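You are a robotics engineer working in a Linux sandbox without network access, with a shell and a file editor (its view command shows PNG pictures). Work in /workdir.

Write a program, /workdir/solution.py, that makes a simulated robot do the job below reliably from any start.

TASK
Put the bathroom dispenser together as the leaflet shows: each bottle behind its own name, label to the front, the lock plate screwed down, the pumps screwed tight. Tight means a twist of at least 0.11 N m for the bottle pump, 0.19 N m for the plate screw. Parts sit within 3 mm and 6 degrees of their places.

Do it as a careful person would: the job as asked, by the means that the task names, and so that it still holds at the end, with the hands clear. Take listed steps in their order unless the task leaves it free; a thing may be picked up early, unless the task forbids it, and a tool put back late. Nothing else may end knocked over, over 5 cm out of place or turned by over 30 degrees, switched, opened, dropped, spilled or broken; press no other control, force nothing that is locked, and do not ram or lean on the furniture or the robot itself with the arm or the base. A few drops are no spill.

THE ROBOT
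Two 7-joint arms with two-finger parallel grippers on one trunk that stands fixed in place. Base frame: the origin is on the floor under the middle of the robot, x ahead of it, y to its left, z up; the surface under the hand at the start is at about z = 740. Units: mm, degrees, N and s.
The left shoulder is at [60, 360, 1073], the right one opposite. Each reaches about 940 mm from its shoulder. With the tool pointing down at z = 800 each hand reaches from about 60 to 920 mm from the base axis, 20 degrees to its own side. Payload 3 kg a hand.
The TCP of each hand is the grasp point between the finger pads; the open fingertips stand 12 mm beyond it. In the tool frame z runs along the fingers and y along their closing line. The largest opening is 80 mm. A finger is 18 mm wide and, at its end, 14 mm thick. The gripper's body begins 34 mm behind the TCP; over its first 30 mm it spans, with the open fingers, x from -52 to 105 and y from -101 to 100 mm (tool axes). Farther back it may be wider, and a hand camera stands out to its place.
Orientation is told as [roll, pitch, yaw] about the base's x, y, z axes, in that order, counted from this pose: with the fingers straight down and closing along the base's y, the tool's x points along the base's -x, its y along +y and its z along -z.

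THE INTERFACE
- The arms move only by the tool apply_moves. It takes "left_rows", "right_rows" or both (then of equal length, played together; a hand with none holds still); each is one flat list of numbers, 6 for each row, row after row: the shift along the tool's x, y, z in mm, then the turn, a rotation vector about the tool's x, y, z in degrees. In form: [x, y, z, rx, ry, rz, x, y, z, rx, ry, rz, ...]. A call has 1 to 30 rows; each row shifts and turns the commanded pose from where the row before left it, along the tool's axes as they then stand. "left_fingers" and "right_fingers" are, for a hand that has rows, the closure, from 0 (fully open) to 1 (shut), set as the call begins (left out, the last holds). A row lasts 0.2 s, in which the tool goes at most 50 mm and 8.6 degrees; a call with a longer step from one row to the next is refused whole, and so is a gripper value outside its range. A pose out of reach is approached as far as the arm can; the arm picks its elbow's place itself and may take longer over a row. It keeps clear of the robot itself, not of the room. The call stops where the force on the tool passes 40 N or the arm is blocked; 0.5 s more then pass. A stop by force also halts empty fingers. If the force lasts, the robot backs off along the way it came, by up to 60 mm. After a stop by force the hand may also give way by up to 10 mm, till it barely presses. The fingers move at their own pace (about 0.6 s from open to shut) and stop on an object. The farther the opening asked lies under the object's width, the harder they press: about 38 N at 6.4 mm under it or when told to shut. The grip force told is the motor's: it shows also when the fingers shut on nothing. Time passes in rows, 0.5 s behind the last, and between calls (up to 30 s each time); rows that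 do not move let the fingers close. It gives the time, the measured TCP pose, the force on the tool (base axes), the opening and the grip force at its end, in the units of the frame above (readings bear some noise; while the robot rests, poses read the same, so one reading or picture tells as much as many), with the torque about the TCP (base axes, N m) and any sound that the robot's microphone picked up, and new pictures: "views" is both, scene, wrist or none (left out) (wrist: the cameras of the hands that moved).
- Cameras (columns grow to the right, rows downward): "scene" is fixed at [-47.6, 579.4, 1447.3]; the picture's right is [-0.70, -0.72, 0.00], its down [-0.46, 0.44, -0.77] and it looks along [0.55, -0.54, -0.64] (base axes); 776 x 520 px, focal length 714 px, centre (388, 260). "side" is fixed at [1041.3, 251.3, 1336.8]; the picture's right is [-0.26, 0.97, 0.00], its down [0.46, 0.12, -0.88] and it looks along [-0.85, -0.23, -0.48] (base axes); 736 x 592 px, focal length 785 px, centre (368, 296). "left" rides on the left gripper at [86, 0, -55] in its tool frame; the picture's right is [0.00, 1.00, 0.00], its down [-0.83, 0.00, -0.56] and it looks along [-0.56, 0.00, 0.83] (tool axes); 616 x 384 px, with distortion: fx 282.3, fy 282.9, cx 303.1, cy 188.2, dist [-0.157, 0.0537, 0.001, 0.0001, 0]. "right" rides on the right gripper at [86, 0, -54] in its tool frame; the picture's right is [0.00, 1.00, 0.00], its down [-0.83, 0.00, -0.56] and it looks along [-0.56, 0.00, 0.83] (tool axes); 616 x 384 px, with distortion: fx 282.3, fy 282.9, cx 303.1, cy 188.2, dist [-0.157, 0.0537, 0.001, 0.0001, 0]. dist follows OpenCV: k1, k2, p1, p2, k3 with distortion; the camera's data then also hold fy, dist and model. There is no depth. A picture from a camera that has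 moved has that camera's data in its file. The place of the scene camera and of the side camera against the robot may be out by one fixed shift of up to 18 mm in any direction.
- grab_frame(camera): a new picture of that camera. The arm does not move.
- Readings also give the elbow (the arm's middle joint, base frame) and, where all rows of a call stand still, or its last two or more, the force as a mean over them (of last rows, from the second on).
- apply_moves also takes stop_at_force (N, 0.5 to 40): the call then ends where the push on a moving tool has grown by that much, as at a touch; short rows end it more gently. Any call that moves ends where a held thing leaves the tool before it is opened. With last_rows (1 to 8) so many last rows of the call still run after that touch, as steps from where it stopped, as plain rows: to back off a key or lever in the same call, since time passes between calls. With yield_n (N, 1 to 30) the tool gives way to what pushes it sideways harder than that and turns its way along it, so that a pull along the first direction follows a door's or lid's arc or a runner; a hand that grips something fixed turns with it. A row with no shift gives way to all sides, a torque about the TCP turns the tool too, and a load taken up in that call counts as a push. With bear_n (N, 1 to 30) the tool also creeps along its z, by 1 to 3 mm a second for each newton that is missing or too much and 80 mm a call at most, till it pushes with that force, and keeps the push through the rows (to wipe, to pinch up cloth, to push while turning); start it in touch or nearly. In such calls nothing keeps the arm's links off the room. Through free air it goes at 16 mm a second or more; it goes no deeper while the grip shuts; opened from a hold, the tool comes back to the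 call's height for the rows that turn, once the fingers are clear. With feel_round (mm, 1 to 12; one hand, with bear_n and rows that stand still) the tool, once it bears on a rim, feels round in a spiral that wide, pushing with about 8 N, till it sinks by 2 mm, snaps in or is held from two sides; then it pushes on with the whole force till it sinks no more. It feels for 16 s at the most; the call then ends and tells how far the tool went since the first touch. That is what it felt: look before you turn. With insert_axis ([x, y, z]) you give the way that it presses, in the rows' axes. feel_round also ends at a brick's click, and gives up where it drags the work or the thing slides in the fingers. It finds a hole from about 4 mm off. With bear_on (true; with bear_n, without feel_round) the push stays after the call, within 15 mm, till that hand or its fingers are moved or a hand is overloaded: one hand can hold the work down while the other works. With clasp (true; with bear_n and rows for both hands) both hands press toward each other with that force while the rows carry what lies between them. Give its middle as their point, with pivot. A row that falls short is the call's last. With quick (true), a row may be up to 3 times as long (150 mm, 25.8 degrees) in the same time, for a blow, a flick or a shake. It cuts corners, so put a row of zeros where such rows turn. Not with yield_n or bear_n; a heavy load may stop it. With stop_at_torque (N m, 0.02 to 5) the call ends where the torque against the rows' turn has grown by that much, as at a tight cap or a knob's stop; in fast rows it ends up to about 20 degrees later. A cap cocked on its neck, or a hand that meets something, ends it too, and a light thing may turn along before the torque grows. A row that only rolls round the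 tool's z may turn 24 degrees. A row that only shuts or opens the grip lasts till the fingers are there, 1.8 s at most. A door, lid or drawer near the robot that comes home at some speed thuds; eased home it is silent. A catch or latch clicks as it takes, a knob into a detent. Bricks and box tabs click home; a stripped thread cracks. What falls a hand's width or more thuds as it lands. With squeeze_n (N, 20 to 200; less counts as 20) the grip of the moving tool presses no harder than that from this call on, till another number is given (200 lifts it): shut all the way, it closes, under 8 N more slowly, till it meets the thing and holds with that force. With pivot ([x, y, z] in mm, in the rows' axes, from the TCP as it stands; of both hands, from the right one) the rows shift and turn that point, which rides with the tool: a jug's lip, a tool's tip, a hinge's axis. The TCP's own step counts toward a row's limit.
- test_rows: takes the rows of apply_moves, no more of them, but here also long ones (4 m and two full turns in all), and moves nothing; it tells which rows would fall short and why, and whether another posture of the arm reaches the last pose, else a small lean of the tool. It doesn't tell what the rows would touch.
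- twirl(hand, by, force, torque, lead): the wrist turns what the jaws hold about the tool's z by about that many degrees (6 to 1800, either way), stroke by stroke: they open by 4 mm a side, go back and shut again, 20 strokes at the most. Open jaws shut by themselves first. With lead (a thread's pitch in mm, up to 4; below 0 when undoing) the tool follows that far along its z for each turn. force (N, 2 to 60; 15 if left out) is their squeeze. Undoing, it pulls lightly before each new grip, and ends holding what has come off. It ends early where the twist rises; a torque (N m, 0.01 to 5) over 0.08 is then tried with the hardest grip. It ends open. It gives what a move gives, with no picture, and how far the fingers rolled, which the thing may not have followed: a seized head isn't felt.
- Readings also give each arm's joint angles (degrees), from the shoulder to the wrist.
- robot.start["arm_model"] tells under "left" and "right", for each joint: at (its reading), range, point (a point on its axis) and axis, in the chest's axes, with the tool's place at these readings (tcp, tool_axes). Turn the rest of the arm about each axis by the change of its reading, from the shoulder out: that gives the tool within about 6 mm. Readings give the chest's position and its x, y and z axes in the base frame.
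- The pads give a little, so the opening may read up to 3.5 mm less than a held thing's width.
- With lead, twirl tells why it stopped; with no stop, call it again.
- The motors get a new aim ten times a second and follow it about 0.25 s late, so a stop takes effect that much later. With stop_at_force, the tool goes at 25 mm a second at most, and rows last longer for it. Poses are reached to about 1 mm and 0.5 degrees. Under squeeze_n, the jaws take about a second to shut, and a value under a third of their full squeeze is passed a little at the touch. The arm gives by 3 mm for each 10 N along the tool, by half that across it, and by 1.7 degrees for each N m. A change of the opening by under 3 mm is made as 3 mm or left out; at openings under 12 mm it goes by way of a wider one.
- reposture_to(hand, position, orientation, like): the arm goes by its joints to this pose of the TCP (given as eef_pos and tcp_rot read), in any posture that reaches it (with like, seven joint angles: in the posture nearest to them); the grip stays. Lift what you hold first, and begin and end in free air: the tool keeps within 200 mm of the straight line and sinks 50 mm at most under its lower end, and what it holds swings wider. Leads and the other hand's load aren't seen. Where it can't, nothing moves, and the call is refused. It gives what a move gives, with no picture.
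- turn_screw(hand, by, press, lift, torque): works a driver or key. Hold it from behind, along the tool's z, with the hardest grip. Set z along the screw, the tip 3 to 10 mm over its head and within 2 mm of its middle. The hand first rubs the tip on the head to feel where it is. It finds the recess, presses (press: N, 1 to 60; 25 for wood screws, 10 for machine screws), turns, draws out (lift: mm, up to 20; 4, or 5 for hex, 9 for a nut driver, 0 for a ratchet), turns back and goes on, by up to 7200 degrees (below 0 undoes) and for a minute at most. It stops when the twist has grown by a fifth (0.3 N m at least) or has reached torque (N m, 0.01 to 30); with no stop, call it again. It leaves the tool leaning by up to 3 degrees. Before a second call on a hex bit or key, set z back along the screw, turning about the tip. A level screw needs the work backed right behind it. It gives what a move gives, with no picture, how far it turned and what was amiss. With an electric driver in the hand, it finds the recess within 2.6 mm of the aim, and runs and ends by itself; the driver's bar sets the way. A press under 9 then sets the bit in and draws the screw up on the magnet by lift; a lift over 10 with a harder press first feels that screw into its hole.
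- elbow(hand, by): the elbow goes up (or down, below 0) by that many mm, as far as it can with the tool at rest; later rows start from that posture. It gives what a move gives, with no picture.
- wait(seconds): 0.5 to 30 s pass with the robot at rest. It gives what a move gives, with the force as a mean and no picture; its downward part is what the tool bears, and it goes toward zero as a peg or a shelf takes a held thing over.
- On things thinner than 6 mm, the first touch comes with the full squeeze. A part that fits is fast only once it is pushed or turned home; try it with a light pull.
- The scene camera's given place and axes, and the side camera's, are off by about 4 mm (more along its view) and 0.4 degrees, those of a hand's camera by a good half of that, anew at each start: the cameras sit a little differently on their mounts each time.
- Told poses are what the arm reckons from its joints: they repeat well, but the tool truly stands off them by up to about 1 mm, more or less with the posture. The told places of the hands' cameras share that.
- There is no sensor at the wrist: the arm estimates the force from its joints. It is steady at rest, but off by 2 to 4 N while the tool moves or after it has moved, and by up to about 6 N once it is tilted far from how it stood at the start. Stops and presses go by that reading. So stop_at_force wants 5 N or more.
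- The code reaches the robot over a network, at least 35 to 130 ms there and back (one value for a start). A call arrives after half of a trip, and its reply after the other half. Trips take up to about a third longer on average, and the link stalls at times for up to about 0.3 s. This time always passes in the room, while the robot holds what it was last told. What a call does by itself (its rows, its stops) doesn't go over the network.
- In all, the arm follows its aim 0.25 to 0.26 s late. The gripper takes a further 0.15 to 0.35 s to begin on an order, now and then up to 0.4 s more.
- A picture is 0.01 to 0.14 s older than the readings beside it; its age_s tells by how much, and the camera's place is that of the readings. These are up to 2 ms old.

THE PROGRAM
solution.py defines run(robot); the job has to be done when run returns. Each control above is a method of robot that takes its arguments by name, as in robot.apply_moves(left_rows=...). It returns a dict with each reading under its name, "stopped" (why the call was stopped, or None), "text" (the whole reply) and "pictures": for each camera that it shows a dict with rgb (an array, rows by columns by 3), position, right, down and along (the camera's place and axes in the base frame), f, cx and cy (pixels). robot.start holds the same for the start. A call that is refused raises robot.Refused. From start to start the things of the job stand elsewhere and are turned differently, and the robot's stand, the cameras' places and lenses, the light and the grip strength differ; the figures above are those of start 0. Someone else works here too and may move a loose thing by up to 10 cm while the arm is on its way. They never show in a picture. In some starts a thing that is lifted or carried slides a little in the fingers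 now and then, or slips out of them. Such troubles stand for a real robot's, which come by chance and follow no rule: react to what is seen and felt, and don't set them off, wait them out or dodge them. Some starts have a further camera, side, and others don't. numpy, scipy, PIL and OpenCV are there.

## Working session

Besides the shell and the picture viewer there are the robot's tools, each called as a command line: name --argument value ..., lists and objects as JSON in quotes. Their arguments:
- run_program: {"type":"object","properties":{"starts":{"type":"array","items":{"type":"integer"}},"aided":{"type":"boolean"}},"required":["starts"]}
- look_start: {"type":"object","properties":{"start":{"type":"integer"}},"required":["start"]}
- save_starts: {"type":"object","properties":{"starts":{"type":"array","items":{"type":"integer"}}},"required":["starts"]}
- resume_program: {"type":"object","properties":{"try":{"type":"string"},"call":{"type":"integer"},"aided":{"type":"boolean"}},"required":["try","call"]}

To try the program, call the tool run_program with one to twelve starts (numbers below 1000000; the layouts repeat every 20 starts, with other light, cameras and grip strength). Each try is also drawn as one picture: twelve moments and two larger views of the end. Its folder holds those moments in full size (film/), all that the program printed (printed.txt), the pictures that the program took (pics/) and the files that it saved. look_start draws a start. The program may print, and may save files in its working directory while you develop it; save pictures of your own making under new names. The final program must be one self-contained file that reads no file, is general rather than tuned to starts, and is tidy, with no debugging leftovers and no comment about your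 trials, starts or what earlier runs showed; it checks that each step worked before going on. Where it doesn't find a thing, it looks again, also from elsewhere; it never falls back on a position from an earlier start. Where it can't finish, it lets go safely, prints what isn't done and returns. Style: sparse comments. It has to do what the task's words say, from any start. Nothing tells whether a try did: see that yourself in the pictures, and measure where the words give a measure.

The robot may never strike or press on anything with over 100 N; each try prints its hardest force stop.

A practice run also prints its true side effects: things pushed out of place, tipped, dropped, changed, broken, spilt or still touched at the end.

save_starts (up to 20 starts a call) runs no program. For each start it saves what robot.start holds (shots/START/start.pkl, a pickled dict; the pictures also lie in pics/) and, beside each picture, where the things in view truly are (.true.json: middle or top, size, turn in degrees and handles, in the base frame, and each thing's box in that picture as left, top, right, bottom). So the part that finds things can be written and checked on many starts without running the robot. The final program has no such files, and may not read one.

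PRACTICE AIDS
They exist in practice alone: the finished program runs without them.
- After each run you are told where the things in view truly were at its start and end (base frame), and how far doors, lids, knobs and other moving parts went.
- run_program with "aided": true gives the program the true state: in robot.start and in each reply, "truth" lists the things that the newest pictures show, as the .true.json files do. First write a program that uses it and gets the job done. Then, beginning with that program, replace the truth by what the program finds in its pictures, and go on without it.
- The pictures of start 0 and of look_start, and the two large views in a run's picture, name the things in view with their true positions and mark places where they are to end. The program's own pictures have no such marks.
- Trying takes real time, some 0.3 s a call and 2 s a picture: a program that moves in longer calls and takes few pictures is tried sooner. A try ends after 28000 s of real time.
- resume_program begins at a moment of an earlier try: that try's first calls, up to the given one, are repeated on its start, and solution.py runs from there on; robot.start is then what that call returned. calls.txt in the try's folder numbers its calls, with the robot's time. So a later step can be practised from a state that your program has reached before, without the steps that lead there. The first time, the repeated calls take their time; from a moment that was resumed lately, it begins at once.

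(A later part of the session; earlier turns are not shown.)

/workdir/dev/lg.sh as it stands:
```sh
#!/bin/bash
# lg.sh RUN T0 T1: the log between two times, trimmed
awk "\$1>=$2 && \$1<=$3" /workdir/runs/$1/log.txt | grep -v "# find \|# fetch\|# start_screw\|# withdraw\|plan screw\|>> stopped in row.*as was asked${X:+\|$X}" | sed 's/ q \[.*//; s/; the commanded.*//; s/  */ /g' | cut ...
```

View /workdir/runs/057_start94/film.png

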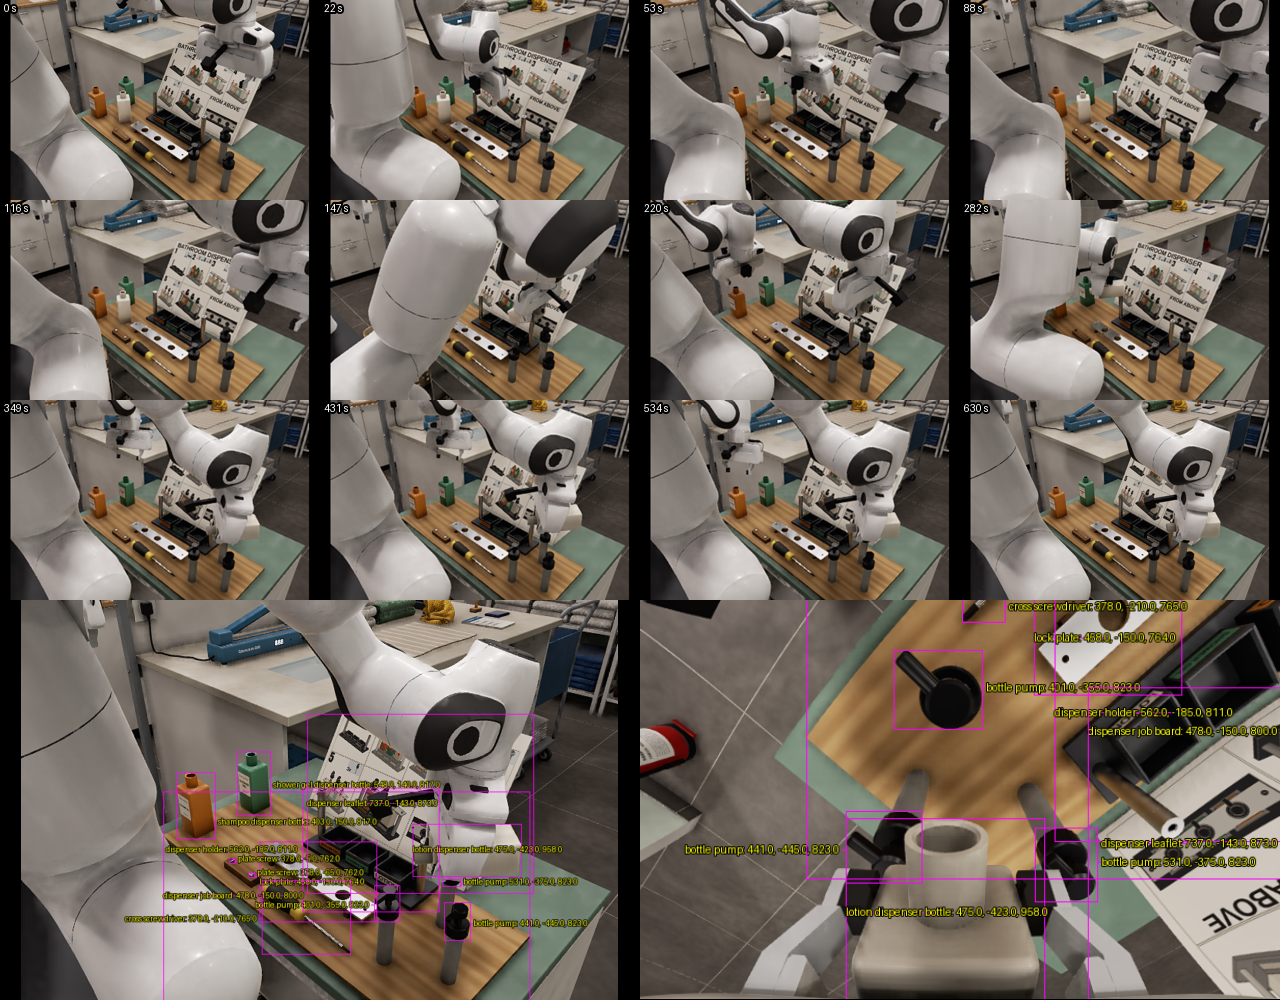

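```bash
cd /workdir; cat dev/src/e_hands.py
```

```text
# ---------------------------------------------------------------- hands in the scene

PARKED, APART = 540.0, 270.0
ACROSS = PARKED - APART
SHUT = 0.8


@lru_cache(None)
def leaning(lean, half):
    return spin(Y * (90 + lean)) @ spin(Z * half)


def fingertips_at(point, R):
    """The tool's pose that has the lowest edge of the fingers at a point."""
    ends = FINGER_ENDS @ R.T
    return point - ends[ends[:, 2] < ends[:, 2].min() + 1].mean(0), R


class Scene:
    """The things on the board, as last seen."""

    def __init__(self):
        self.floor = TABLE_HEIGHT + BOARD_THICKNESS
        self.board = Thing(BOARD, upright((470, 0, self.floor)), "board", False)
        self.things = []
        self.fixtures = self.add(FIXTURES, "stands", self.board)
        self.leaflet = self.add(LEAFLET, "leaflet", self.board)

    def add(self, model, name, carrier=None):
        self.things.append(Thing(model, upright((0, 0, 0)), name, False, carrier))
        return self.things[-1]

    def resting(self, *but):
        return [thing for thing in self.things if thing.found and not thing.held and thing not in but]

    @property
    def ceiling(self):
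        tops = [thing.corners[:, 2].max() for thing in self.resting(self.leaflet)]
        return max([self.floor + POCKET_FLOOR + BOTTLE_HEIGHT, *tops]) + 22

    def on_board(self, points, margin=0.0):
        return np.all(np.abs(carry(inverse(self.board.pose), points)[:, :2]) < BOARD_HALF + margin, axis=1)

    def over_ground(self, points):
        """How far the lowest point is above the board, or above the table beside it."""
        return (points[:, 2] - self.floor + BOARD_THICKNESS * ~self.on_board(points, 8)).min()

    def obstacles(self, *but):
        return Obstacles(self.resting(*but))

    def way_down(self, model, tool, obstacles):
        """The least gap round a hand on its way down to a pose."""
        gap = Obstacles.FAR * (self.over_ground(carry(tool, model.corners)) > 0)
        for height in (4, 15, 35, 70):
            if gap > 2:
                gap = min(gap, obstacles.clearance(model, drawn(tool, height)))
        return gap

    def across(self, thing, side):
        """The grasps at one station of a fallen thing."""
        rolled = spin(Z * thing.roll)
        for lean, half in itertools.product(side.leans, (0, 180)):
            R = rolled @ leaning(lean, half)
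            p = Z * side.station - R[:, 2] * side.back
            p += thing.R[2] * max(0, 0.6 - self.over_ground(carry(compose(thing.pose, (p, R)), FINGER_ENDS)))
            yield Grasp((p, R), side.opening, side.width, abs(lean) / 40, True)

    def grasps(self, thing):
        if thing.tipped:
            return [grasp for side in thing.model.sides for grasp in self.across(thing, side)]
        return thing.model.grasps

    def snatches(self, thing):
        """Grasps that start beside or askew of a hemmed-in thing, which the fingers then drag into line."""
        obstacles, cloud, grasps = self.obstacles(thing), carry(thing.pose, thing.model.cloud), []
        aside, ends = unit(np.cross(Z, thing.R[:, 2])), thing.model.corners[:, 2]
        for station, skew, offset in itertools.product(np.arange(ends.min(), ends.max() + 2, 6), range(-40, 41, 10), range(-30, 31, 10)):
            pivot, ghosts = thing.at(0, 0, station), []
            for share in (0.5, 1):
                S = spin(Z * skew * share)
                ghosts.append(Thing(thing.model, (pivot + share * offset * aside + S @ (thing.p - pivot), S @ thing.R)))
            if all(obstacles.clearance(thing.model, raised(ghost.pose, 5)) > 0 for ghost in ghosts) or not (skew or offset):
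                for grasp in self.across(ghosts[1], Side(station, 0, 0, (0, 20, -20, 40, -40), 4)):
                    tool = compose(ghosts[1].pose, grasp.pose)
                    x, y, z = carry(inverse(tool), cloud).T
                    opening = 10 * int(np.abs(y[np.abs(x) < 14]).max(initial=0) / 5 + 2)
                    cost = grasp.cost + (abs(skew) + abs(offset)) / 40 + (station > ends.max() - 20) + (station < ends.min() + 5)
                    if opening <= 80 and all(np.any((np.abs(x - pad) < 3.5) & (z < FINGERTIP - 3)) for pad in (-3.5, 3.5)):
                        grasps.append(grasp._replace(opening=opening, cost=cost, start=compose(inverse(thing.pose), tool)))
        return grasps

    def pinches(self, screw):
        """Ways to pick a lying screw up anyhow. The fingers turn it into line as they shut."""
        point = at_height(screw.middle, screw.corners[:, 2].min() + 0.8)
        grasps = []
        for skew, half, lean in itertools.product((0, 25, -25, 50, -50), (0, 180), (0, 30, -30, 50, -50)):
            pose = compose(inverse(screw.pose), fingertips_at(point, pointing(heading(screw.R[:, 2]) + half + skew, lean)))
            grasps.append(Grasp(pose, 20 + abs(skew) // 4, 0, abs(skew) / 25 + abs(lean) / 30, True, pose))
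        return grasps

    def centred(self, thing, grasp, obstacles):
        """A snatch, begun a little to one side where the hand has more room."""
        (p, R), model, itself = grip_on(thing, grasp), gripper(grasp.opening), Obstacles([thing])
        nudges = sorted(itertools.product((-4, -2, 0, 2, 4), repeat=3), key=norm)
        tool = max(((p + (x, y, 0), spin(Z * 1.2 * yaw) @ R) for x, y, yaw in nudges),
                   key=lambda tool: min(10, self.way_down(model, tool, obstacles), 3 * itself.clearance(model, tool)))
        return grasp._replace(start=compose(inverse(thing.pose), tool))

    def refit(self, thing, views, reaches=NEAR):
        """Fits a thing in the ways that it can have moved where it is, with no more play than it needs."""
        if thing.model is SCREW and not thing.carrier:
            return fit_area(thing, views, self.resting(thing))
        tries, frame = [(thing.pose, FLAT if thing.fallen else thing.model.standing)], LEVEL
        if thing.held:
            hand = thing.carrier
            plays = thing.model.in_hand if views[0].lens is hand.lens else [IN_OTHER_HAND]
            slid = [(thing.p + slide * hand.pose[1] @ hand.slideway, thing.R) for slide in (6, 12)]
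            tries = [(thing.pose, play) for play in plays] + [(pose, plays[-1]) for pose in slid]
            frame = hand.pose[1] @ spin(Y * heading(thing.local[1][::-2, 2]))
        best = -np.inf, None, 0
        for start, play in tries:
            if best[0] < SURE_MATCH:
                thing.pose = start
                if fit(thing, views, self.resting(), play, frame, reaches) > best[0] + 0.1:
                    best = thing.match, thing.pose, thing.support
        thing.pose = best[1]
        for thing.pose in thing.doubles if 0.35 < best[0] < 0.92 else ():
            if fit(thing, views, self.resting(), FLAT, LEVEL, reaches) > best[0] + 0.06 and thing.support > best[2]:
                best = thing.match, thing.pose, thing.support
        thing.match, thing.pose, thing.support = best
        return thing.match

    def shows(self, thing, views, within=np.inf):
        """Whether the views show a thing about where it should be. If so, its pose is refined."""
        if thing.held and not thing.model.in_hand:
            return True
        before = thing.pose
        near = self.refit(thing, views), thing.pose
        if thing.match < SURE_MATCH:
            thing.pose = before
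            if self.refit(thing, views, WIDE) < near[0] + 0.1 * (near[0] > GOOD_MATCH):
                thing.match, thing.pose = near
        if thing.match > GOOD_MATCH and (thing.held or norm(thing.p - before[0]) < within):
            return True
        thing.pose = before
        return False


class Obstacles:
    FAR = 30.0

    def __init__(self, things):
        self.cloud = np.vstack([np.zeros((0, 3))] + [carry(thing.pose, thing.model.cloud) for thing in things])

    def distance(self, point):
        return np.linalg.norm(self.cloud - point, axis=1).min(initial=np.inf)

    def clearance(self, model, pose):
        """The gap round a model at a pose."""
        local, gap = carry(inverse(pose), self.cloud), self.FAR
        local = local[np.all((local > model.corners.min(0) - gap) & (local < model.corners.max(0) + gap), axis=1)]
        for solid in model.solids:
            near = np.all((local > solid.corners.min(0) - gap) & (local < solid.corners.max(0) + gap), axis=1)
            gap = solid.distance(local[near]).min(initial=gap)
            if gap < 0:
                break
        return gap


def grip_on(thing, grasp):
    """The tool's pose as the fingers begin to shut."""
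    return compose(thing.pose, grasp.start or grasp.pose)


class Hand(Arm):
    """An arm with its camera and its load, which keeps clear of the scene."""

    def __init__(self, link, name, scene):
        super().__init__(link, name)
        self.scene, self.other = scene, None
        self.lens = Lens(link.now["pictures"][name], self.pose)
        self.load, self.grasp, self.misses = None, None, []

    @property
    def body(self):
        return Thing(gripper(round(self.width)), self.pose)

    def parts(self, tool):
        """The hand and its load with the tool at a pose."""
        load = [Thing(self.load.model, compose(tool, self.load.local))] if self.load else []
        return [Thing(gripper(round(self.width)), tool), *load]

    def height(self, tool):
        """How far hand and load are above the board."""
        return min(part.corners[:, 2].min() for part in self.parts(tool)) - self.scene.floor

    def above(self, pose, extra=0.0):
        """The pose, raised till hand and load are over everything on the board."""
        return raised(pose, max(0, self.scene.ceiling + extra - self.scene.floor - self.height(pose)))

    def from_other(self, pose):
        """How far the wrist is from the other arm's shoulder."""
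        return norm((backed(pose, WRIST_BACK)[0] - self.other.shoulder)[:2])

    def leeway(self, goals):
        """The least room, up to what is enough, that the joints and the other arm leave on the way through these poses."""
        way = self.way(goals, 40, 20)
        return min(6, self.room(way).min(), min(map(self.from_other, way)) / 5 - 50)

    def reach(self, pose, opening=None):
        if not self.load and self.wound > 95:
            self.park()
        self.travel(pose, opening)
        self.raise_elbow()

    def travel(self, pose, opening):
        """Up, across and down to a pose. The hand turns where the arm has room for it, and rises near the leaflet."""
        if -self.side * pose[0][1] > ACROSS:
            self.other.park(pose[0][1])
        leaflet, start, goal = Obstacles([self.scene.leaflet] * self.scene.leaflet.found), self.above(self.aim), self.above(pose)
        bend = max([], [(start[0], goal[1])], [(goal[0], start[1])], key=lambda bend: self.leeway([start, *bend, goal]))
        for extra in range(0, 161, 20):
            goals = [self.above(end, extra) for end in (start, *bend, goal)]
            parts = [part for tool in self.way(goals, 40, 20) for part in self.parts(tool)]
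            if all(part.corners[:, 2].min() > self.scene.ceiling - 8 and leaflet.clearance(part.model, part.pose) > 8
                   for part in parts):
                break
        goals = goals[norm(goals[0][0] - self.aim[0]) < 2:] + [pose] * (norm(goals[-1][0] - pose[0]) > 0.1)
        if opening is not None and abs(opening - self.width) > 3:
            self.go(*goals[:1])
            self.go(*goals[1:] or goals, opening=opening)
        else:
            self.go(*goals)
        self.feel_load()

    def is_clear(self, start, goal, obstacles):
        """Whether hand and load pass from one pose to the other with room to spare."""
        way = self.way([start, goal], 20, 12)[::-1]
        if not all(self.height(tool) > 10 and self.from_other(tool) > 235
                   and all(obstacles.clearance(part.model, part.pose) > 11 for part in self.parts(tool)) for tool in way):
            return False
        _, room, knuckles = self.postures(way)
        return room.min() > 3 and min(map(obstacles.distance, knuckles)) > WRIST_RADIUS

    def low_ways(self, pose):
        """Ways to a pose that begin low down and rise on the way; first those from which the load would fall least."""
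        scene, ends = self.scene, (self.aim, pose)
        heights, top = [self.height(end) for end in ends], scene.ceiling - scene.floor
        corners = np.vstack([ring(pose[0], radius, 12) for radius in (70, 120, 180)])
        corners = [self.aim[0], pose[0], *corners[scene.on_board(corners, -50)]]
        ways = []
        for low, corner, turned in itertools.product((14, 30, 48, 66, 95, 125), corners, (0, 1)):
            for high in {max(top, heights[1]), max(low, heights[1], top * (heights[1] > 100))}:
                stops = (self.aim[0], 0, max(low, heights[0])), (corner, turned, low), (corner, 1, high), (pose[0], 1, high)
                way = [(at_height(p, ends[end][0][2] + level - heights[end]), ends[end][1]) for p, end, level in stops]
                levels = [heights[0], *(level for _, _, level in stops), heights[1]]
                lengths = [norm(b[0] - a[0]) for a, b in itertools.pairwise([self.aim, *way, pose])]
                ways.append((np.convolve(levels, (1, 1), "valid") @ lengths + 60 * sum(lengths), way))
        return [way for _, way in sorted(ways, key=lambda entry: entry[0])]

    def bring(self, pose):
        """Like `reach`, but round things rather than over them."""
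        if -self.side * pose[0][1] > ACROSS:
            self.other.park(pose[0][1])
        obstacles, known = self.scene.obstacles(), {}

        def clear(start, goal):
            key = np.round(np.vstack([*start, *goal]), 2).tobytes()
            if key not in known:
                known[key] = self.is_clear(start, goal, obstacles)
            return known[key]

        for way in self.low_ways(pose) if self.height(self.aim) < 130 else ():
            if clear(way[0], way[0]) and all(clear(*leg) for leg in itertools.pairwise(way)):
                self.go(*way, pose, step=22.0)
                return self.feel_load()
        self.reach(pose)

    def parking(self, y=0.0):
        """A pose that leaves room for the other hand, where it is and at this y. A load stays over the board."""
        if not self.load:
            out = max(ACROSS, self.side * y, self.side * self.other.aim[0][1]) + APART
            return vec(400, self.side * out, 1090), pointing(0)
        spot = np.maximum(self.scene.board.at(-30, self.side * 250, 0), (420, -np.inf, 0))
        turns = [spin(Z * yaw) @ self.aim[1] for yaw in sorted(range(-180, 180, 30), key=abs)]
        poses = [self.above((spot, R)) for R in turns if self.side * R[1, 2] < 0.2]
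        return poses[np.argmax(self.room(poses) > 8)]

    def park(self, y=0.0):
        pose = self.parking(y)
        if norm(pose[0] - self.aim[0]) > 15:
            self.travel(pose, None if self.load else 80)
        if not self.load and self.wound > 60:
            with suppress(Trouble):
< truncated lines 297-304 >
...lf.shoulder)[:2]) for point in (p, wrist))
            missed = sum(norm(p - miss[0]) < 20 and norm(R - miss[1]) < 0.6 for miss in self.misses)
            if (across < ACROSS + 110 * (not self.other.load) and self.from_other((p, R)) > 235
                    and from_own > 265 and R[2, 2] < 0.3 and R[2, 0] > -0.9 and missed < 2):
                gap = self.scene.way_down(gripper(grasp.opening), (p, R), obstacles)
                if gap > 2:
                    fair[i] = (ramp(across, 0, ACROSS) + 1.5 * (across > ACROSS) + 3 * ramp(-from_own, -310, -265)
                               + 4 * ramp(-gap, -10, -2) + 2 * missed)
        if fair:
            ends, top = [poses[i] for i in fair], self.scene.ceiling + 110
            joints, rooms, knuckles = self.postures(ends + [(at_height(p, max(p[2] + 30, top)), R) for p, R in ends])
            for i, q, room, knuckle in zip(fair, joints, rooms.reshape(2, -1).min(0), knuckles):
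                gap = obstacles.distance(knuckle) - WRIST_RADIUS
                if room > 3 and gap > 0:
                    costs[i] = fair[i] + 1.5 * ramp(-room, -18, -3) + 4 * ramp(-gap, -25, 0) + 1.5 * ramp(-q[5], -25, -5)
        return costs

    # looking

    def in_the_way(self, tool):
        moving = {self.other.body: self.other.pose}
        if self.other.load:
            moving[self.other.load] = self.other.load.pose
        if self.load:
            moving[self.load] = compose(tool, self.load.local)
        return moving

    def view(self):
        self.play([STILL], views="wrist")
        return View(self.link.now["pictures"][self.name], self.lens, self.pose, self.width, self.in_the_way(self.pose))

    def view_from(self, pose):
        """A view from a pose, or from as near to it as the arm reaches."""
        inward = unit(at_height(self.shoulder, pose[0][2]) - pose[0])
        poses = [(pose[0] + inward * distance, pose[1]) for distance in range(0, 241, 20)]
        self.reach(poses[np.argmax(self.room(poses) > 8)])
        return self.view()

    def viewpoint(self, at, distance, yaw, pitch=0.0, aside=0.0):
        R = pointing(yaw, pitch)
        ray = R @ spin(Y * -25) @ spin(X * aside) @ Z
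        p = at - ray * distance - R @ self.lens.mount[0]
        return p + ray * (self.above((p, R))[0][2] - p[2]) / ray[2], R

    def look_at(self, points, subject=None, unlike=(), facing=None, distances=(200, 290), pitches=(0, 18, -14)):
        """A view of the points, from the nearest place that shows most of them from a new side."""
        centre, others = points.mean(0), self.scene.resting()
        leans = [(0, 0), (0, 30), (0, -30)] if self.load else [(pitch, 0) for pitch in pitches]
        poses = [self.viewpoint(centre, distance, yaw, *lean)
                 for distance in distances for yaw in range(0, 360, 30) for lean in leans]
        leaflet = Obstacles([self.scene.leaflet] * self.scene.leaflet.found)
        here, wrist = self.aim[0], self.read("joint angles")[6]
        options = []
        for pose, room in zip(poses, self.room(poses)):
            if room > 8 and self.side * pose[0][1] > -ACROSS and norm((pose[0] - self.other.aim[0])[:2]) > 240:
                sight = Sight(self.lens, pose, self.width, self.in_the_way(pose))
                side = unit(sight.eye[0] - centre)
                cost = norm(pose[0] - here) / 3000 + abs(self.wrist_angle(*pose) - wrist) / 2000
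                cost += norm(sight.eye[0] - centre) / 1000 + ramp(-room, -28, -8) / 4
                cost += max([ramp(side @ unit(view.eye[0] - centre), 0.7, 1) / 2 for view in unlike], default=0)
                behind = points + (points - sight.eye[0]) * (points[:, 2:] - self.scene.floor) / (sight.eye[0] - points)[:, 2:]
                cost += 0.3 * np.mean(~self.scene.on_board(behind))
                cost += 0 if facing is None else ramp(-side @ facing, -0.55, -0.2)
                options.append((cost, sight))
        best, chosen = np.inf, None
        for cost, sight in sorted(options, key=lambda option: option[0]):
            if cost < best and all(leaflet.clearance(part.model, part.pose) > 20 for part in self.parts(sight.hand.pose)):
                cost += 1 - sight.sees(points, others, subject).mean()
                if cost < best:
                    best, chosen = cost, sight.hand.pose
        if chosen is None and max(distances) < 400:
            return self.look_at(points, subject, unlike, facing, (200, 300, 400))
        if chosen is None:
            raise Trouble(f"the {self.name} hand can't look there")
        self.reach(chosen)
        return self.view()

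    def check(self, thing, view=None):
        """Refines a thing's pose from where the hand is. A doubt that another look has cleared is not raised twice."""
        view, (p, R), match = view or self.view(), thing.pose, thing.match
        in_view = view.sees(thing.marks, self.scene.resting(), thing).mean() > 0.3
        if in_view and not self.scene.shows(thing, [view], 25):
            thing.match = match
            if thing.doubted is None or norm(thing.doubted - thing.local[0]) > 3:
                thing.doubted = thing.local[0]
                thing.phantoms += [thing.middle] * (thing.carrier is None)
                raise Trouble(f"the {thing.name} is not where it was")
        if not thing.held and thing.match < min(SURE_MATCH, match - 0.2) and norm(thing.p - p) < 5:
            thing.match, thing.pose = match, (p, R)
        if R[:, 2] @ thing.R[:, 2] < 0:
            raise Trouble(f"the {thing.name} lies the other way round")

    # handling

    @property
    def load_slid(self):
        return abs(self.width - self.grasp.width) > 3 or self.width < SHUT

    @property
    def slideway(self):
        """The way in which a load slides between the pads, in the tool's frame."""
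        return unit(-self.pose[1][2] * (1, 0, 1) + 0.01 * Z)

    def feel_load(self):
        if self.load and self.load_slid:
            raise Trouble(f"the {self.load.name} slipped in the fingers")

    def span(self, local):
        """How wide the load is between the pads, at this pose in the tool's frame."""
        x, y, z = carry(local, self.load.model.cloud).T
        between = y[(np.abs(x) < 9.5) & (z > -8) & (z < FINGERTIP)]
        return np.ptp(between) if len(between) else 0.0

    def find_load(self):
        """Finds the load again where it has slid in the fingers. If they now hold another part of it, the grasp is rough."""
        thing, views, slid = self.load, [self.view()], self.load_slid
        if not slid and self.scene.shows(thing, views):
            return
        (p, R), down, step = thing.local, self.slideway, min(6, np.ptp(thing.model.corners[:, 2]) / 8)
        slides = [n * step for n in range(-1, 11) if abs(self.span((p + n * step * down, R)) - self.width - 1) < 4]
        likeliest = np.median(slides) if slid and slides else 0
        best = GOOD_MATCH, (p + likeliest * down, R)
        for guesses in (itertools.product((0, -1, 1), slides[:5] or [0], (0, -8, 8, -16, 16, -26, 26)),
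                        itertools.product([0], step * np.arange(6), range(-120, 121, 8))):
            for x, slide, tilt in guesses if best[0] < 0.6 else ():
                thing.local = spin(Y * tilt) @ (p + slide * down) + step * x * X, spin(Y * tilt) @ R
                match = fit(thing, views, self.scene.resting(), SLID, self.pose[1])
                match -= min(0.12, 0.03 * norm([x, (slide - likeliest) / step, tilt / 10]))
                best = (match, thing.local) if match > best[0] else best
        thing.local, thing.doubted = best[1], None
        rough = self.grasp.rough or slid and thing.model is not DRIVER or norm(rotvec_of(R.T @ thing.local[1])) > 30
        self.grasp = self.grasp._replace(pose=inverse(thing.local), width=self.width, rough=rough)

    def is_caught(self):
        """Whether a light pull shows that the load hangs in a thread."""
        thing, start = self.load, self.aim
        if (thing.model not in (SCREW, PUMP) or thing.p[2] < self.scene.floor + POST_HEIGHT
                or self.scene.obstacles().clearance(thing.model, thing.pose) > 5):
            return False
        self.play([STILL] * 3)
        before = self.read("wrist_force")[2]
        self.play(self.rows([raised(start, 6)], 3.0) + [STILL] * 3)
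        caught = self.read("wrist_force")[2] < np.clip(before, -1, 2) - 5
        if caught:
            self.play(self.rows([start], 3.0))
        return caught

    def unthread(self):
        """Turns the load back till it is free. Returns whether it is."""
        for _ in range(4):
            if not self.is_caught():
                return True
            p, R = self.load.pose
            self.play(self.rows([self.holding_at((p, spin(Z * 35) @ R))], 10.0))
        return False

    def rise(self, extra):
        """Goes up till it is this far over everything. Returns whether it got there."""
        for _ in range(12):
            top = self.above(self.aim, extra)
            if top[0][2] < self.aim[0][2] + 5:
                return True
            if self.strained:
                self.hoist(min(30, top[0][2] - self.aim[0][2]))
            elif self.play(self.rows([top], 15.0)) and not self.strained:
                break
        return False

    def retreat(self):
        """Leaves whatever it was at, into free air, in the usual posture."""
        self.play([STILL] * 3)
        if self.load and (self.grip(0) < SHUT or not self.unthread()):
            self.load.found = False
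            self.leave(None)
        if not self.load:
            self.grip(min(80, self.width + 18))
            meeting = self.other.load and norm(self.other.pose[0] - self.pose[0]) < 220
            self.play(self.rows([backed(self.aim, 100 if meeting else 20)], 8.0))
        with suppress(Trouble):
            if self.rise(30) and (self.strained or self.wound > 60) and self.rise(60):
                self.unwind(*self.above(self.aim, 100) if self.load else self.parking())
        self.strained = False
        if not self.load:
            self.grip(80)

    def close_on(self, thing, grasp):
        off = self.pose[1].T @ (grip_on(thing, grasp)[0] - self.pose[0])
        width = self.grip(0, thing.model.squeeze)
        if not (SHUT < width < grasp.opening - 5 if grasp.start else grasp.width - 4.5 < width < grasp.width + 2):
            self.grip(grasp.opening)
            thing.found = thing.held or thing.model is not SCREW
            raise Trouble(f"the {thing.name} was not gripped well")
        p, R = inverse(grasp.pose)
        thing.carrier, thing.local = self, (p + off * (1, 0, 1), R)
        self.load, self.grasp = thing, grasp._replace(width=width)

    def pick(self, thing, grasp):
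        def over():
            return drawn(grip_on(thing, grasp), drop)

        drop = thing.corners[:, 2].max() + 24 - grip_on(thing, grasp)[0][2]
        self.misses.append(grip_on(thing, grasp))
        self.reach(self.above(over()), grasp.opening)
        self.check(thing)
        self.go(over())
        self.check(thing)
        self.settle(over())
        if self.sink(grip_on(thing, grasp)) and self.pose[0][2] > grip_on(thing, grasp)[0][2] + 1.5:
            raise Trouble(f"the fingers met something on their way to the {thing.name}")
        self.close_on(thing, grasp)
        self.misses.pop()
        if not self.unthread():
            raise Trouble(f"the {thing.name} hangs in its thread")
        self.shift(Z * 14, step=7.0)
        self.feel_load()

    def push(self, thing, start, way):
        """Pushes a thing along with the shut fingers."""
        over = drawn(start, thing.corners[:, 2].max() + 25 - start[0][2])
        self.misses.append(start)
        self.other.park()
        self.reach(self.above(over), 0)
        self.check(thing)
        self.go(over)
        self.settle(over)
        if self.sink(raised(start, 6)) or self.sink(start, 6, 1.5) and self.pose[0][2] > start[0][2] + 3:
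            raise Trouble(f"the fingers met something on their way to the {thing.name}")
        level = max(start[0][2], self.pose[0][2] + 0.4)
        self.sink((at_height(start[0] + way + 4 * unit(way), level), start[1]), 15)
        thing.pose = thing.p + at_height(self.pose[0] - start[0], 0) - 4 * unit(way), thing.R
        self.go((self.aim[0] - 3 * unit(way), start[1]), drawn(self.aim, 20), step=8.0)
        self.go(self.above(self.aim))

    def holding_at(self, pose):
        """The tool's pose that puts the load at this pose."""
        return compose(pose, inverse(self.load.local))

    def easiest(self, seats):
        """The seat that the load is most easily put on."""
        poses = [raised(self.holding_at(seat.pose), 4 * self.grasp.rough) for seat in seats]
        costs = self.ease(poses, [self.grasp] * len(poses), self.scene.obstacles())
        if not np.isfinite(costs.min()):
            raise Trouble(f"the {self.name} hand can't put the {self.load.name} in its place")
        return seats[np.argmin(costs + [norm(rotvec_of(R.T @ self.aim[1])) / 1000 for _, R in poses])]

    def hover(self, seat, height):
        """Brings the load over a seat, looking at the load and at what it is to go on."""
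        self.other.park()
        self.bring(raised(self.holding_at(seat.pose), height + 10))
        for _ in range(2):
            view = self.view()
            self.check(self.load, view)
            if seat.carrier in self.scene.things and not self.scene.shows(seat.carrier, [view], 25):
                self.check(seat.carrier.carrier or seat.carrier, view)
            self.settle(raised(self.holding_at(seat.pose), height), self.load.local[0])

    def lower(self, pose, force=8.0):
        """Lowers the load till it rests. Returns how far it stays above the pose."""
        tool = self.holding_at(pose)
        if self.aim[0][2] < tool[0][2] + 16 or not self.sink(raised(tool, 4), force):
            self.sink(raised(tool, -9), force, 1.5)
        self.feel_load()
        return self.load.p[2] - pose[0][2]

    def lower_in(self, pose, slack=2.0, depth=5.0):
        """Lowers the load into its place, feeling round for the opening where it stands on a rim."""
        gap, before = self.lower(pose), np.inf
        while slack < gap < before - 2:
            self.play([STILL] * 2, bear_n=6, feel_round=4, insert_axis=(self.aim[1].T @ -Z).tolist())
            before, gap = gap, self.lower((at_height(self.load.p, pose[0][2]), self.load.R))
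        if not -depth < gap <= slack:
            raise Trouble(f"the {self.load.name} does not come to rest in its place")

    def leave(self, onto):
        self.load.pass_to(onto)
        self.load = None

    def withdraw(self, opening):
        self.grip(opening)
        self.go(backed(self.aim, 20), step=8.0)
        self.go(self.above(self.aim))

    def put_in(self, seat, height, slack=2.0):
        self.hover(seat, height)
        self.lower_in(seat.pose, slack)
        self.leave(seat.carrier)
        self.withdraw(self.grasp.opening)
```

```bash
cd /workdir; cat dev/show.py | head -40; python dev/show.py 057_start94 31 32; W=170 X="settle" dev/lg.sh 057_start94 260 400 | head -70
```

```text
# show.py run view[:name] ... : overlays of the fits made on those views
exec(open('/workdir/dev/lab.py').read())
run=sys.argv[1]; F=fits(run); ims=[]; sc=float(os.environ.get('SC',1)); size=os.environ.get('SIZE'); gain=float(os.environ.get('GAIN',1))
for a in sys.argv[2:]:
    n,_,name=a.partition(':'); n=int(n)
    fs=[f for f in F if n in f['views'] and name in f['name']]
    if not fs: ims.append(draw(load(run,n),[],sc=sc,text=str(n),gain=gain)); continue
    last={f['name']:f for f in fs}; ts=[]; 
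    held=[f for f in last.values() if f['held']]
    T={k:Thing(model_of(k),f['after'],k) for k,f in last.items()}
    v=load(run,n,fs[-1]['error'],T[held[0]['name']] if held else None)
    o=[Thing(model_of(k),p,k) for k,p in fs[-1]['others'] if k not in T or (k in('screw','pump'))]
    t=T[fs[-1]['name']]
    at=t.at(*eval(os.environ['AT'])) if 'AT' in os.environ else t.middle
    ims.append(draw(v,list(T.values()) if not os.environ.get('RAW') else [],sc=sc,others=o,crop=at if size else None,size=size and tuple(map(int,size.split('x'))),text='%d %s'%(n,' '.join('%s %.2f'%(k[:6],f['match']) for k,f in last.items())),gain=gain))
grid(ims,int(os.environ.get('COLS',2)),'m1.png')
 260 view 34 left [ 591.1 -170.3 930.8] [-0.2, 17.6, 29.9]
 260 fit holder m0.89 v34 [ 562.5 -184. 748.6] yaw 0.4 tilt 0.0 d [ 0.1 -0. 0. ] 0.0 | err 0.5 1.0 0.6 tyaw 0 tilt 0
 265 view 35 left [437.8 172.2 942.2] [-0.1, 18.2, 29.9]
 265 fit shampoo bo m0.92 v35 [402.7 150.3 748.6] yaw -0.2 tilt 0.0 d [-1. -1.4 0. ] 0.1 | err -0.3 0.3 -1.4 tyaw 0 tilt 0
 268 view 36 left [582.4 162. 941.9] [0.0, 18.2, 29.9]
 268 fit shower gel m0.93 v36 [547.6 140.6 748.6] yaw 0.1 tilt 0.0 d [-1.1 -1.3 0. ] 0.1 | err -0.4 0.6 -1.4 tyaw 0 tilt 0
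 268 # stand_up lotion bottle call 113
 268 # put_aside right call 113
 268 # set_down right call 113
 277 >> stopped in row 22 (right hand): the force on the tool passed its limit at 40 N (the readings are from after the stop); the command
 277 PRINT Could not seat the lotion bottle: the right arm was stopped: stopped in row 22 (right hand): the force on the tool passed its limit at 40 N (the readings are f
 284 is_caught -> False r [505.5 7.9 883.9] [-0.1, 9.7, -45.6] F [0.8, 0.6, 2.2] Tz -0.12 w 49.9
 285 # find_load call 122
 286 view 37 right [506.1 8.6 971.6] [-0.1, 10.0, -45.6]
 286 fit lotion bot m0.61 v37 [434.6 81.1 972.7] yaw -45.0 tilt 89.9 d [-0.1 0.2 1.3] 0.2 HELD | err -49.0 50.7 -6.1 tyaw 42 tilt 97
 286 fit lotion bot m0.63 v37 [434.6 81.2 968.2] yaw -45.0 tilt 87.2 d [-0.2 0.3 2.7] 2.5 HELD | err -49.1 50.9 -7.6 tyaw 42 tilt 97
 296 view 38 left [ 517.1 -111.5 964.1] [0.0, -13.9, -60.1]
 296 fit holder m0.82 v38 [ 563.1 -185.4 748.6] yaw 0.5 tilt 0.0 d [ 0.6 -1.4 0. ] 0.1 | err 1.1 -0.4 0.6 tyaw 0 tilt 0
 296 ===== seat the lotion bottle call 126
 296 # seat_bottle lotion bottle call 126
 298 view 39 left [ 517.9 -113.5 963.9] [0.0, -13.9, -60.1]
 298 fit holder m0.82 v39 [ 563.2 -185.2 748.6] yaw 0.5 tilt 0.0 d [0. 0.2 0. ] 0.0 | err 1.2 -0.2 0.6 tyaw 0 tilt 0
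 302 view 40 left [421. 115.7 941.9] [0.1, 17.9, -60.0]
 302 fit shampoo bo m0.90 v40 [403. 151.6 748.6] yaw -0.1 tilt 0.0 d [0.2 1.3 0. ] 0.1 | err -0.0 1.6 -1.4 tyaw 0 tilt 0
 304 view 41 left [566.6 106. 942.2] [0.1, 17.9, -60.0]
 304 fit shower gel m0.94 v41 [548.3 141.9 748.6] yaw -0.0 tilt 0.0 d [0.7 1.3 0. ] 0.1 | err 0.3 1.9 -1.4 tyaw 0 tilt 0
 304 # stand_up lotion bottle call 132
 304 # put_aside right call 132
 304 # set_down right call 132
 304 PRINT Could not seat the lotion bottle: the right hand can't put the lotion bottle in its place.
 312 is_caught -> False r [ 450.5 -396.4 940.6] [0.0, 10.0, -45.6] F [0.7, 0.7, -0.3] Tz 0.0 w 49.9
 313 # find_load call 139
 314 view 42 right [ 450.3 -396.3 969.9] [0.0, 10.0, -45.6]
 314 fit lotion bot m0.52 v42 [ 378.9 -323.8 969.5] yaw -45.0 tilt 89.0 d [ 0. -0. -1.6] 0.8 HELD | err -48.8 50.8 -6.4 tyaw 42 tilt 96
 319 view 43 left [ 591.8 -171.1 930.7] [0.1, 18.0, 30.2]
 319 fit holder m0.92 v43 [ 562.4 -183.9 748.6] yaw 0.4 tilt 0.0 d [-0.7 1.3 0. ] 0.1 | err 0.4 1.1 0.6 tyaw 0 tilt 0
 319 # put_aside right call 143
 319 # set_down right call 143
 319 PRINT Could not take stock: the right hand can't put the lotion bottle in its place.
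 326 is_caught -> False r [ 449.1 -397.9 941.9] [0.0, 10.0, -45.6] F [1.8, -0.1, 0.4] Tz 0.06 w 49.9
 328 # find_load call 151
 328 view 44 right [ 449. -397.5 971.7] [0.0, 10.0, -45.6]
 328 fit lotion bot m0.54 v44 [ 377.6 -325.1 970.5] yaw -45.0 tilt 88.7 d [ 0. -0.1 -0.8] 0.3 HELD | err -49.0 50.6 -7.1 tyaw 42 tilt 96
 331 view 45 left [ 591.1 -169.9 930.3] [0.1, 18.0, 30.2]
 331 fit holder m0.94 v45 [ 562.4 -184.1 748.6] yaw 0.4 tilt 0.0 d [-0. -0.1 0. ] 0.0 | err 0.4 0.9 0.6 tyaw 0 tilt 0
 331 ===== seat the lotion bottle call 155
 331 # seat_bottle lotion bottle call 155
 333 view 46 left [ 591.1 -169.9 930.3] [0.1, 18.0, 30.2]
 333 fit holder m0.93 v46 [ 562.4 -184.1 748.6] yaw 0.4 tilt 0.0 d [-0. 0. 0.] 0.0 | err 0.4 0.9 0.6 tyaw 0 tilt 0
 336 view 47 left [437.2 171. 942.6] [0.1, 18.0, 30.1]
 336 fit shampoo bo m0.89 v47 [402.6 150.2 748.6] yaw -0.3 tilt 0.0 d [-0.4 -1.5 0. ] 0.2 | err -0.4 0.2 -1.4 tyaw 0 tilt 0
 339 view 48 left [582.5 161.1 942.3] [0.1, 18.0, 30.2]
 339 fit shower gel m0.90 v48 [547.4 140.6 748.6] yaw -0.0 tilt 0.0 d [-0.9 -1.3 0. ] 0.0 | err -0.6 0.6 -1.4 tyaw 0 tilt 0
 339 # stand_up lotion bottle call 161
 339 # put_aside right call 161
 339 # set_down right call 161
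 339 PRINT Could not seat the lotion bottle: the right hand can't put the lotion bottle in its place.
 346 is_caught -> False r [ 449.1 -397.6 942.8] [-0.1, 9.6, -45.6] F [1.4, 0.9, 1.0] Tz -0.06 w 49.9
 347 # find_load call 168
 348 view 49 right [ 449. -397.5 972.9] [0.0, 9.6, -45.6]
 348 fit lotion bot m0.59 v49 [ 378.4 -325.8 971. ] yaw -44.9 tilt 88.1 d [ 0.8 -0.8 0. ] 0.2 HELD | err -48.2 49.9 -6.8 tyaw 43 tilt 97
 352 view 50 left [ 590.4 -169.6 930.2] [0.0, 17.8, 29.7]
 352 fit holder m0.86 v50 [ 562.3 -183.9 748.6] yaw 0.4 tilt 0.0 d [-0. 0.2 0. ] 0.0 | err 0.3 1.1 0.6 tyaw 0 tilt 0
 352 ===== seat the lotion bottle call 172
 352 # seat_bottle lotion bottle call 172
 354 view 51 left [ 591.2 -170.3 930.3] [0.0, 17.8, 29.7]
 354 fit holder m0.88 v51 [ 562.5 -183.9 748.6] yaw 0.4 tilt 0.0 d [ 0.1 -0. 0. ] 0.0 | err 0.5 1.1 0.6 tyaw 0 tilt 0
 360 view 52 left [435.8 169.6 942.3] [0.0, 18.0, 29.8]
 360 fit shampoo bo m0.91 v52 [402.5 150.3 748.6] yaw -0.5 tilt 0.0 d [-0.1 0.1 0. ] 0.2 | err -0.5 0.3 -1.4 tyaw 0 tilt 0
 362 view 53 left [580.6 160. 942.5] [0.0, 18.0, 29.8]
```

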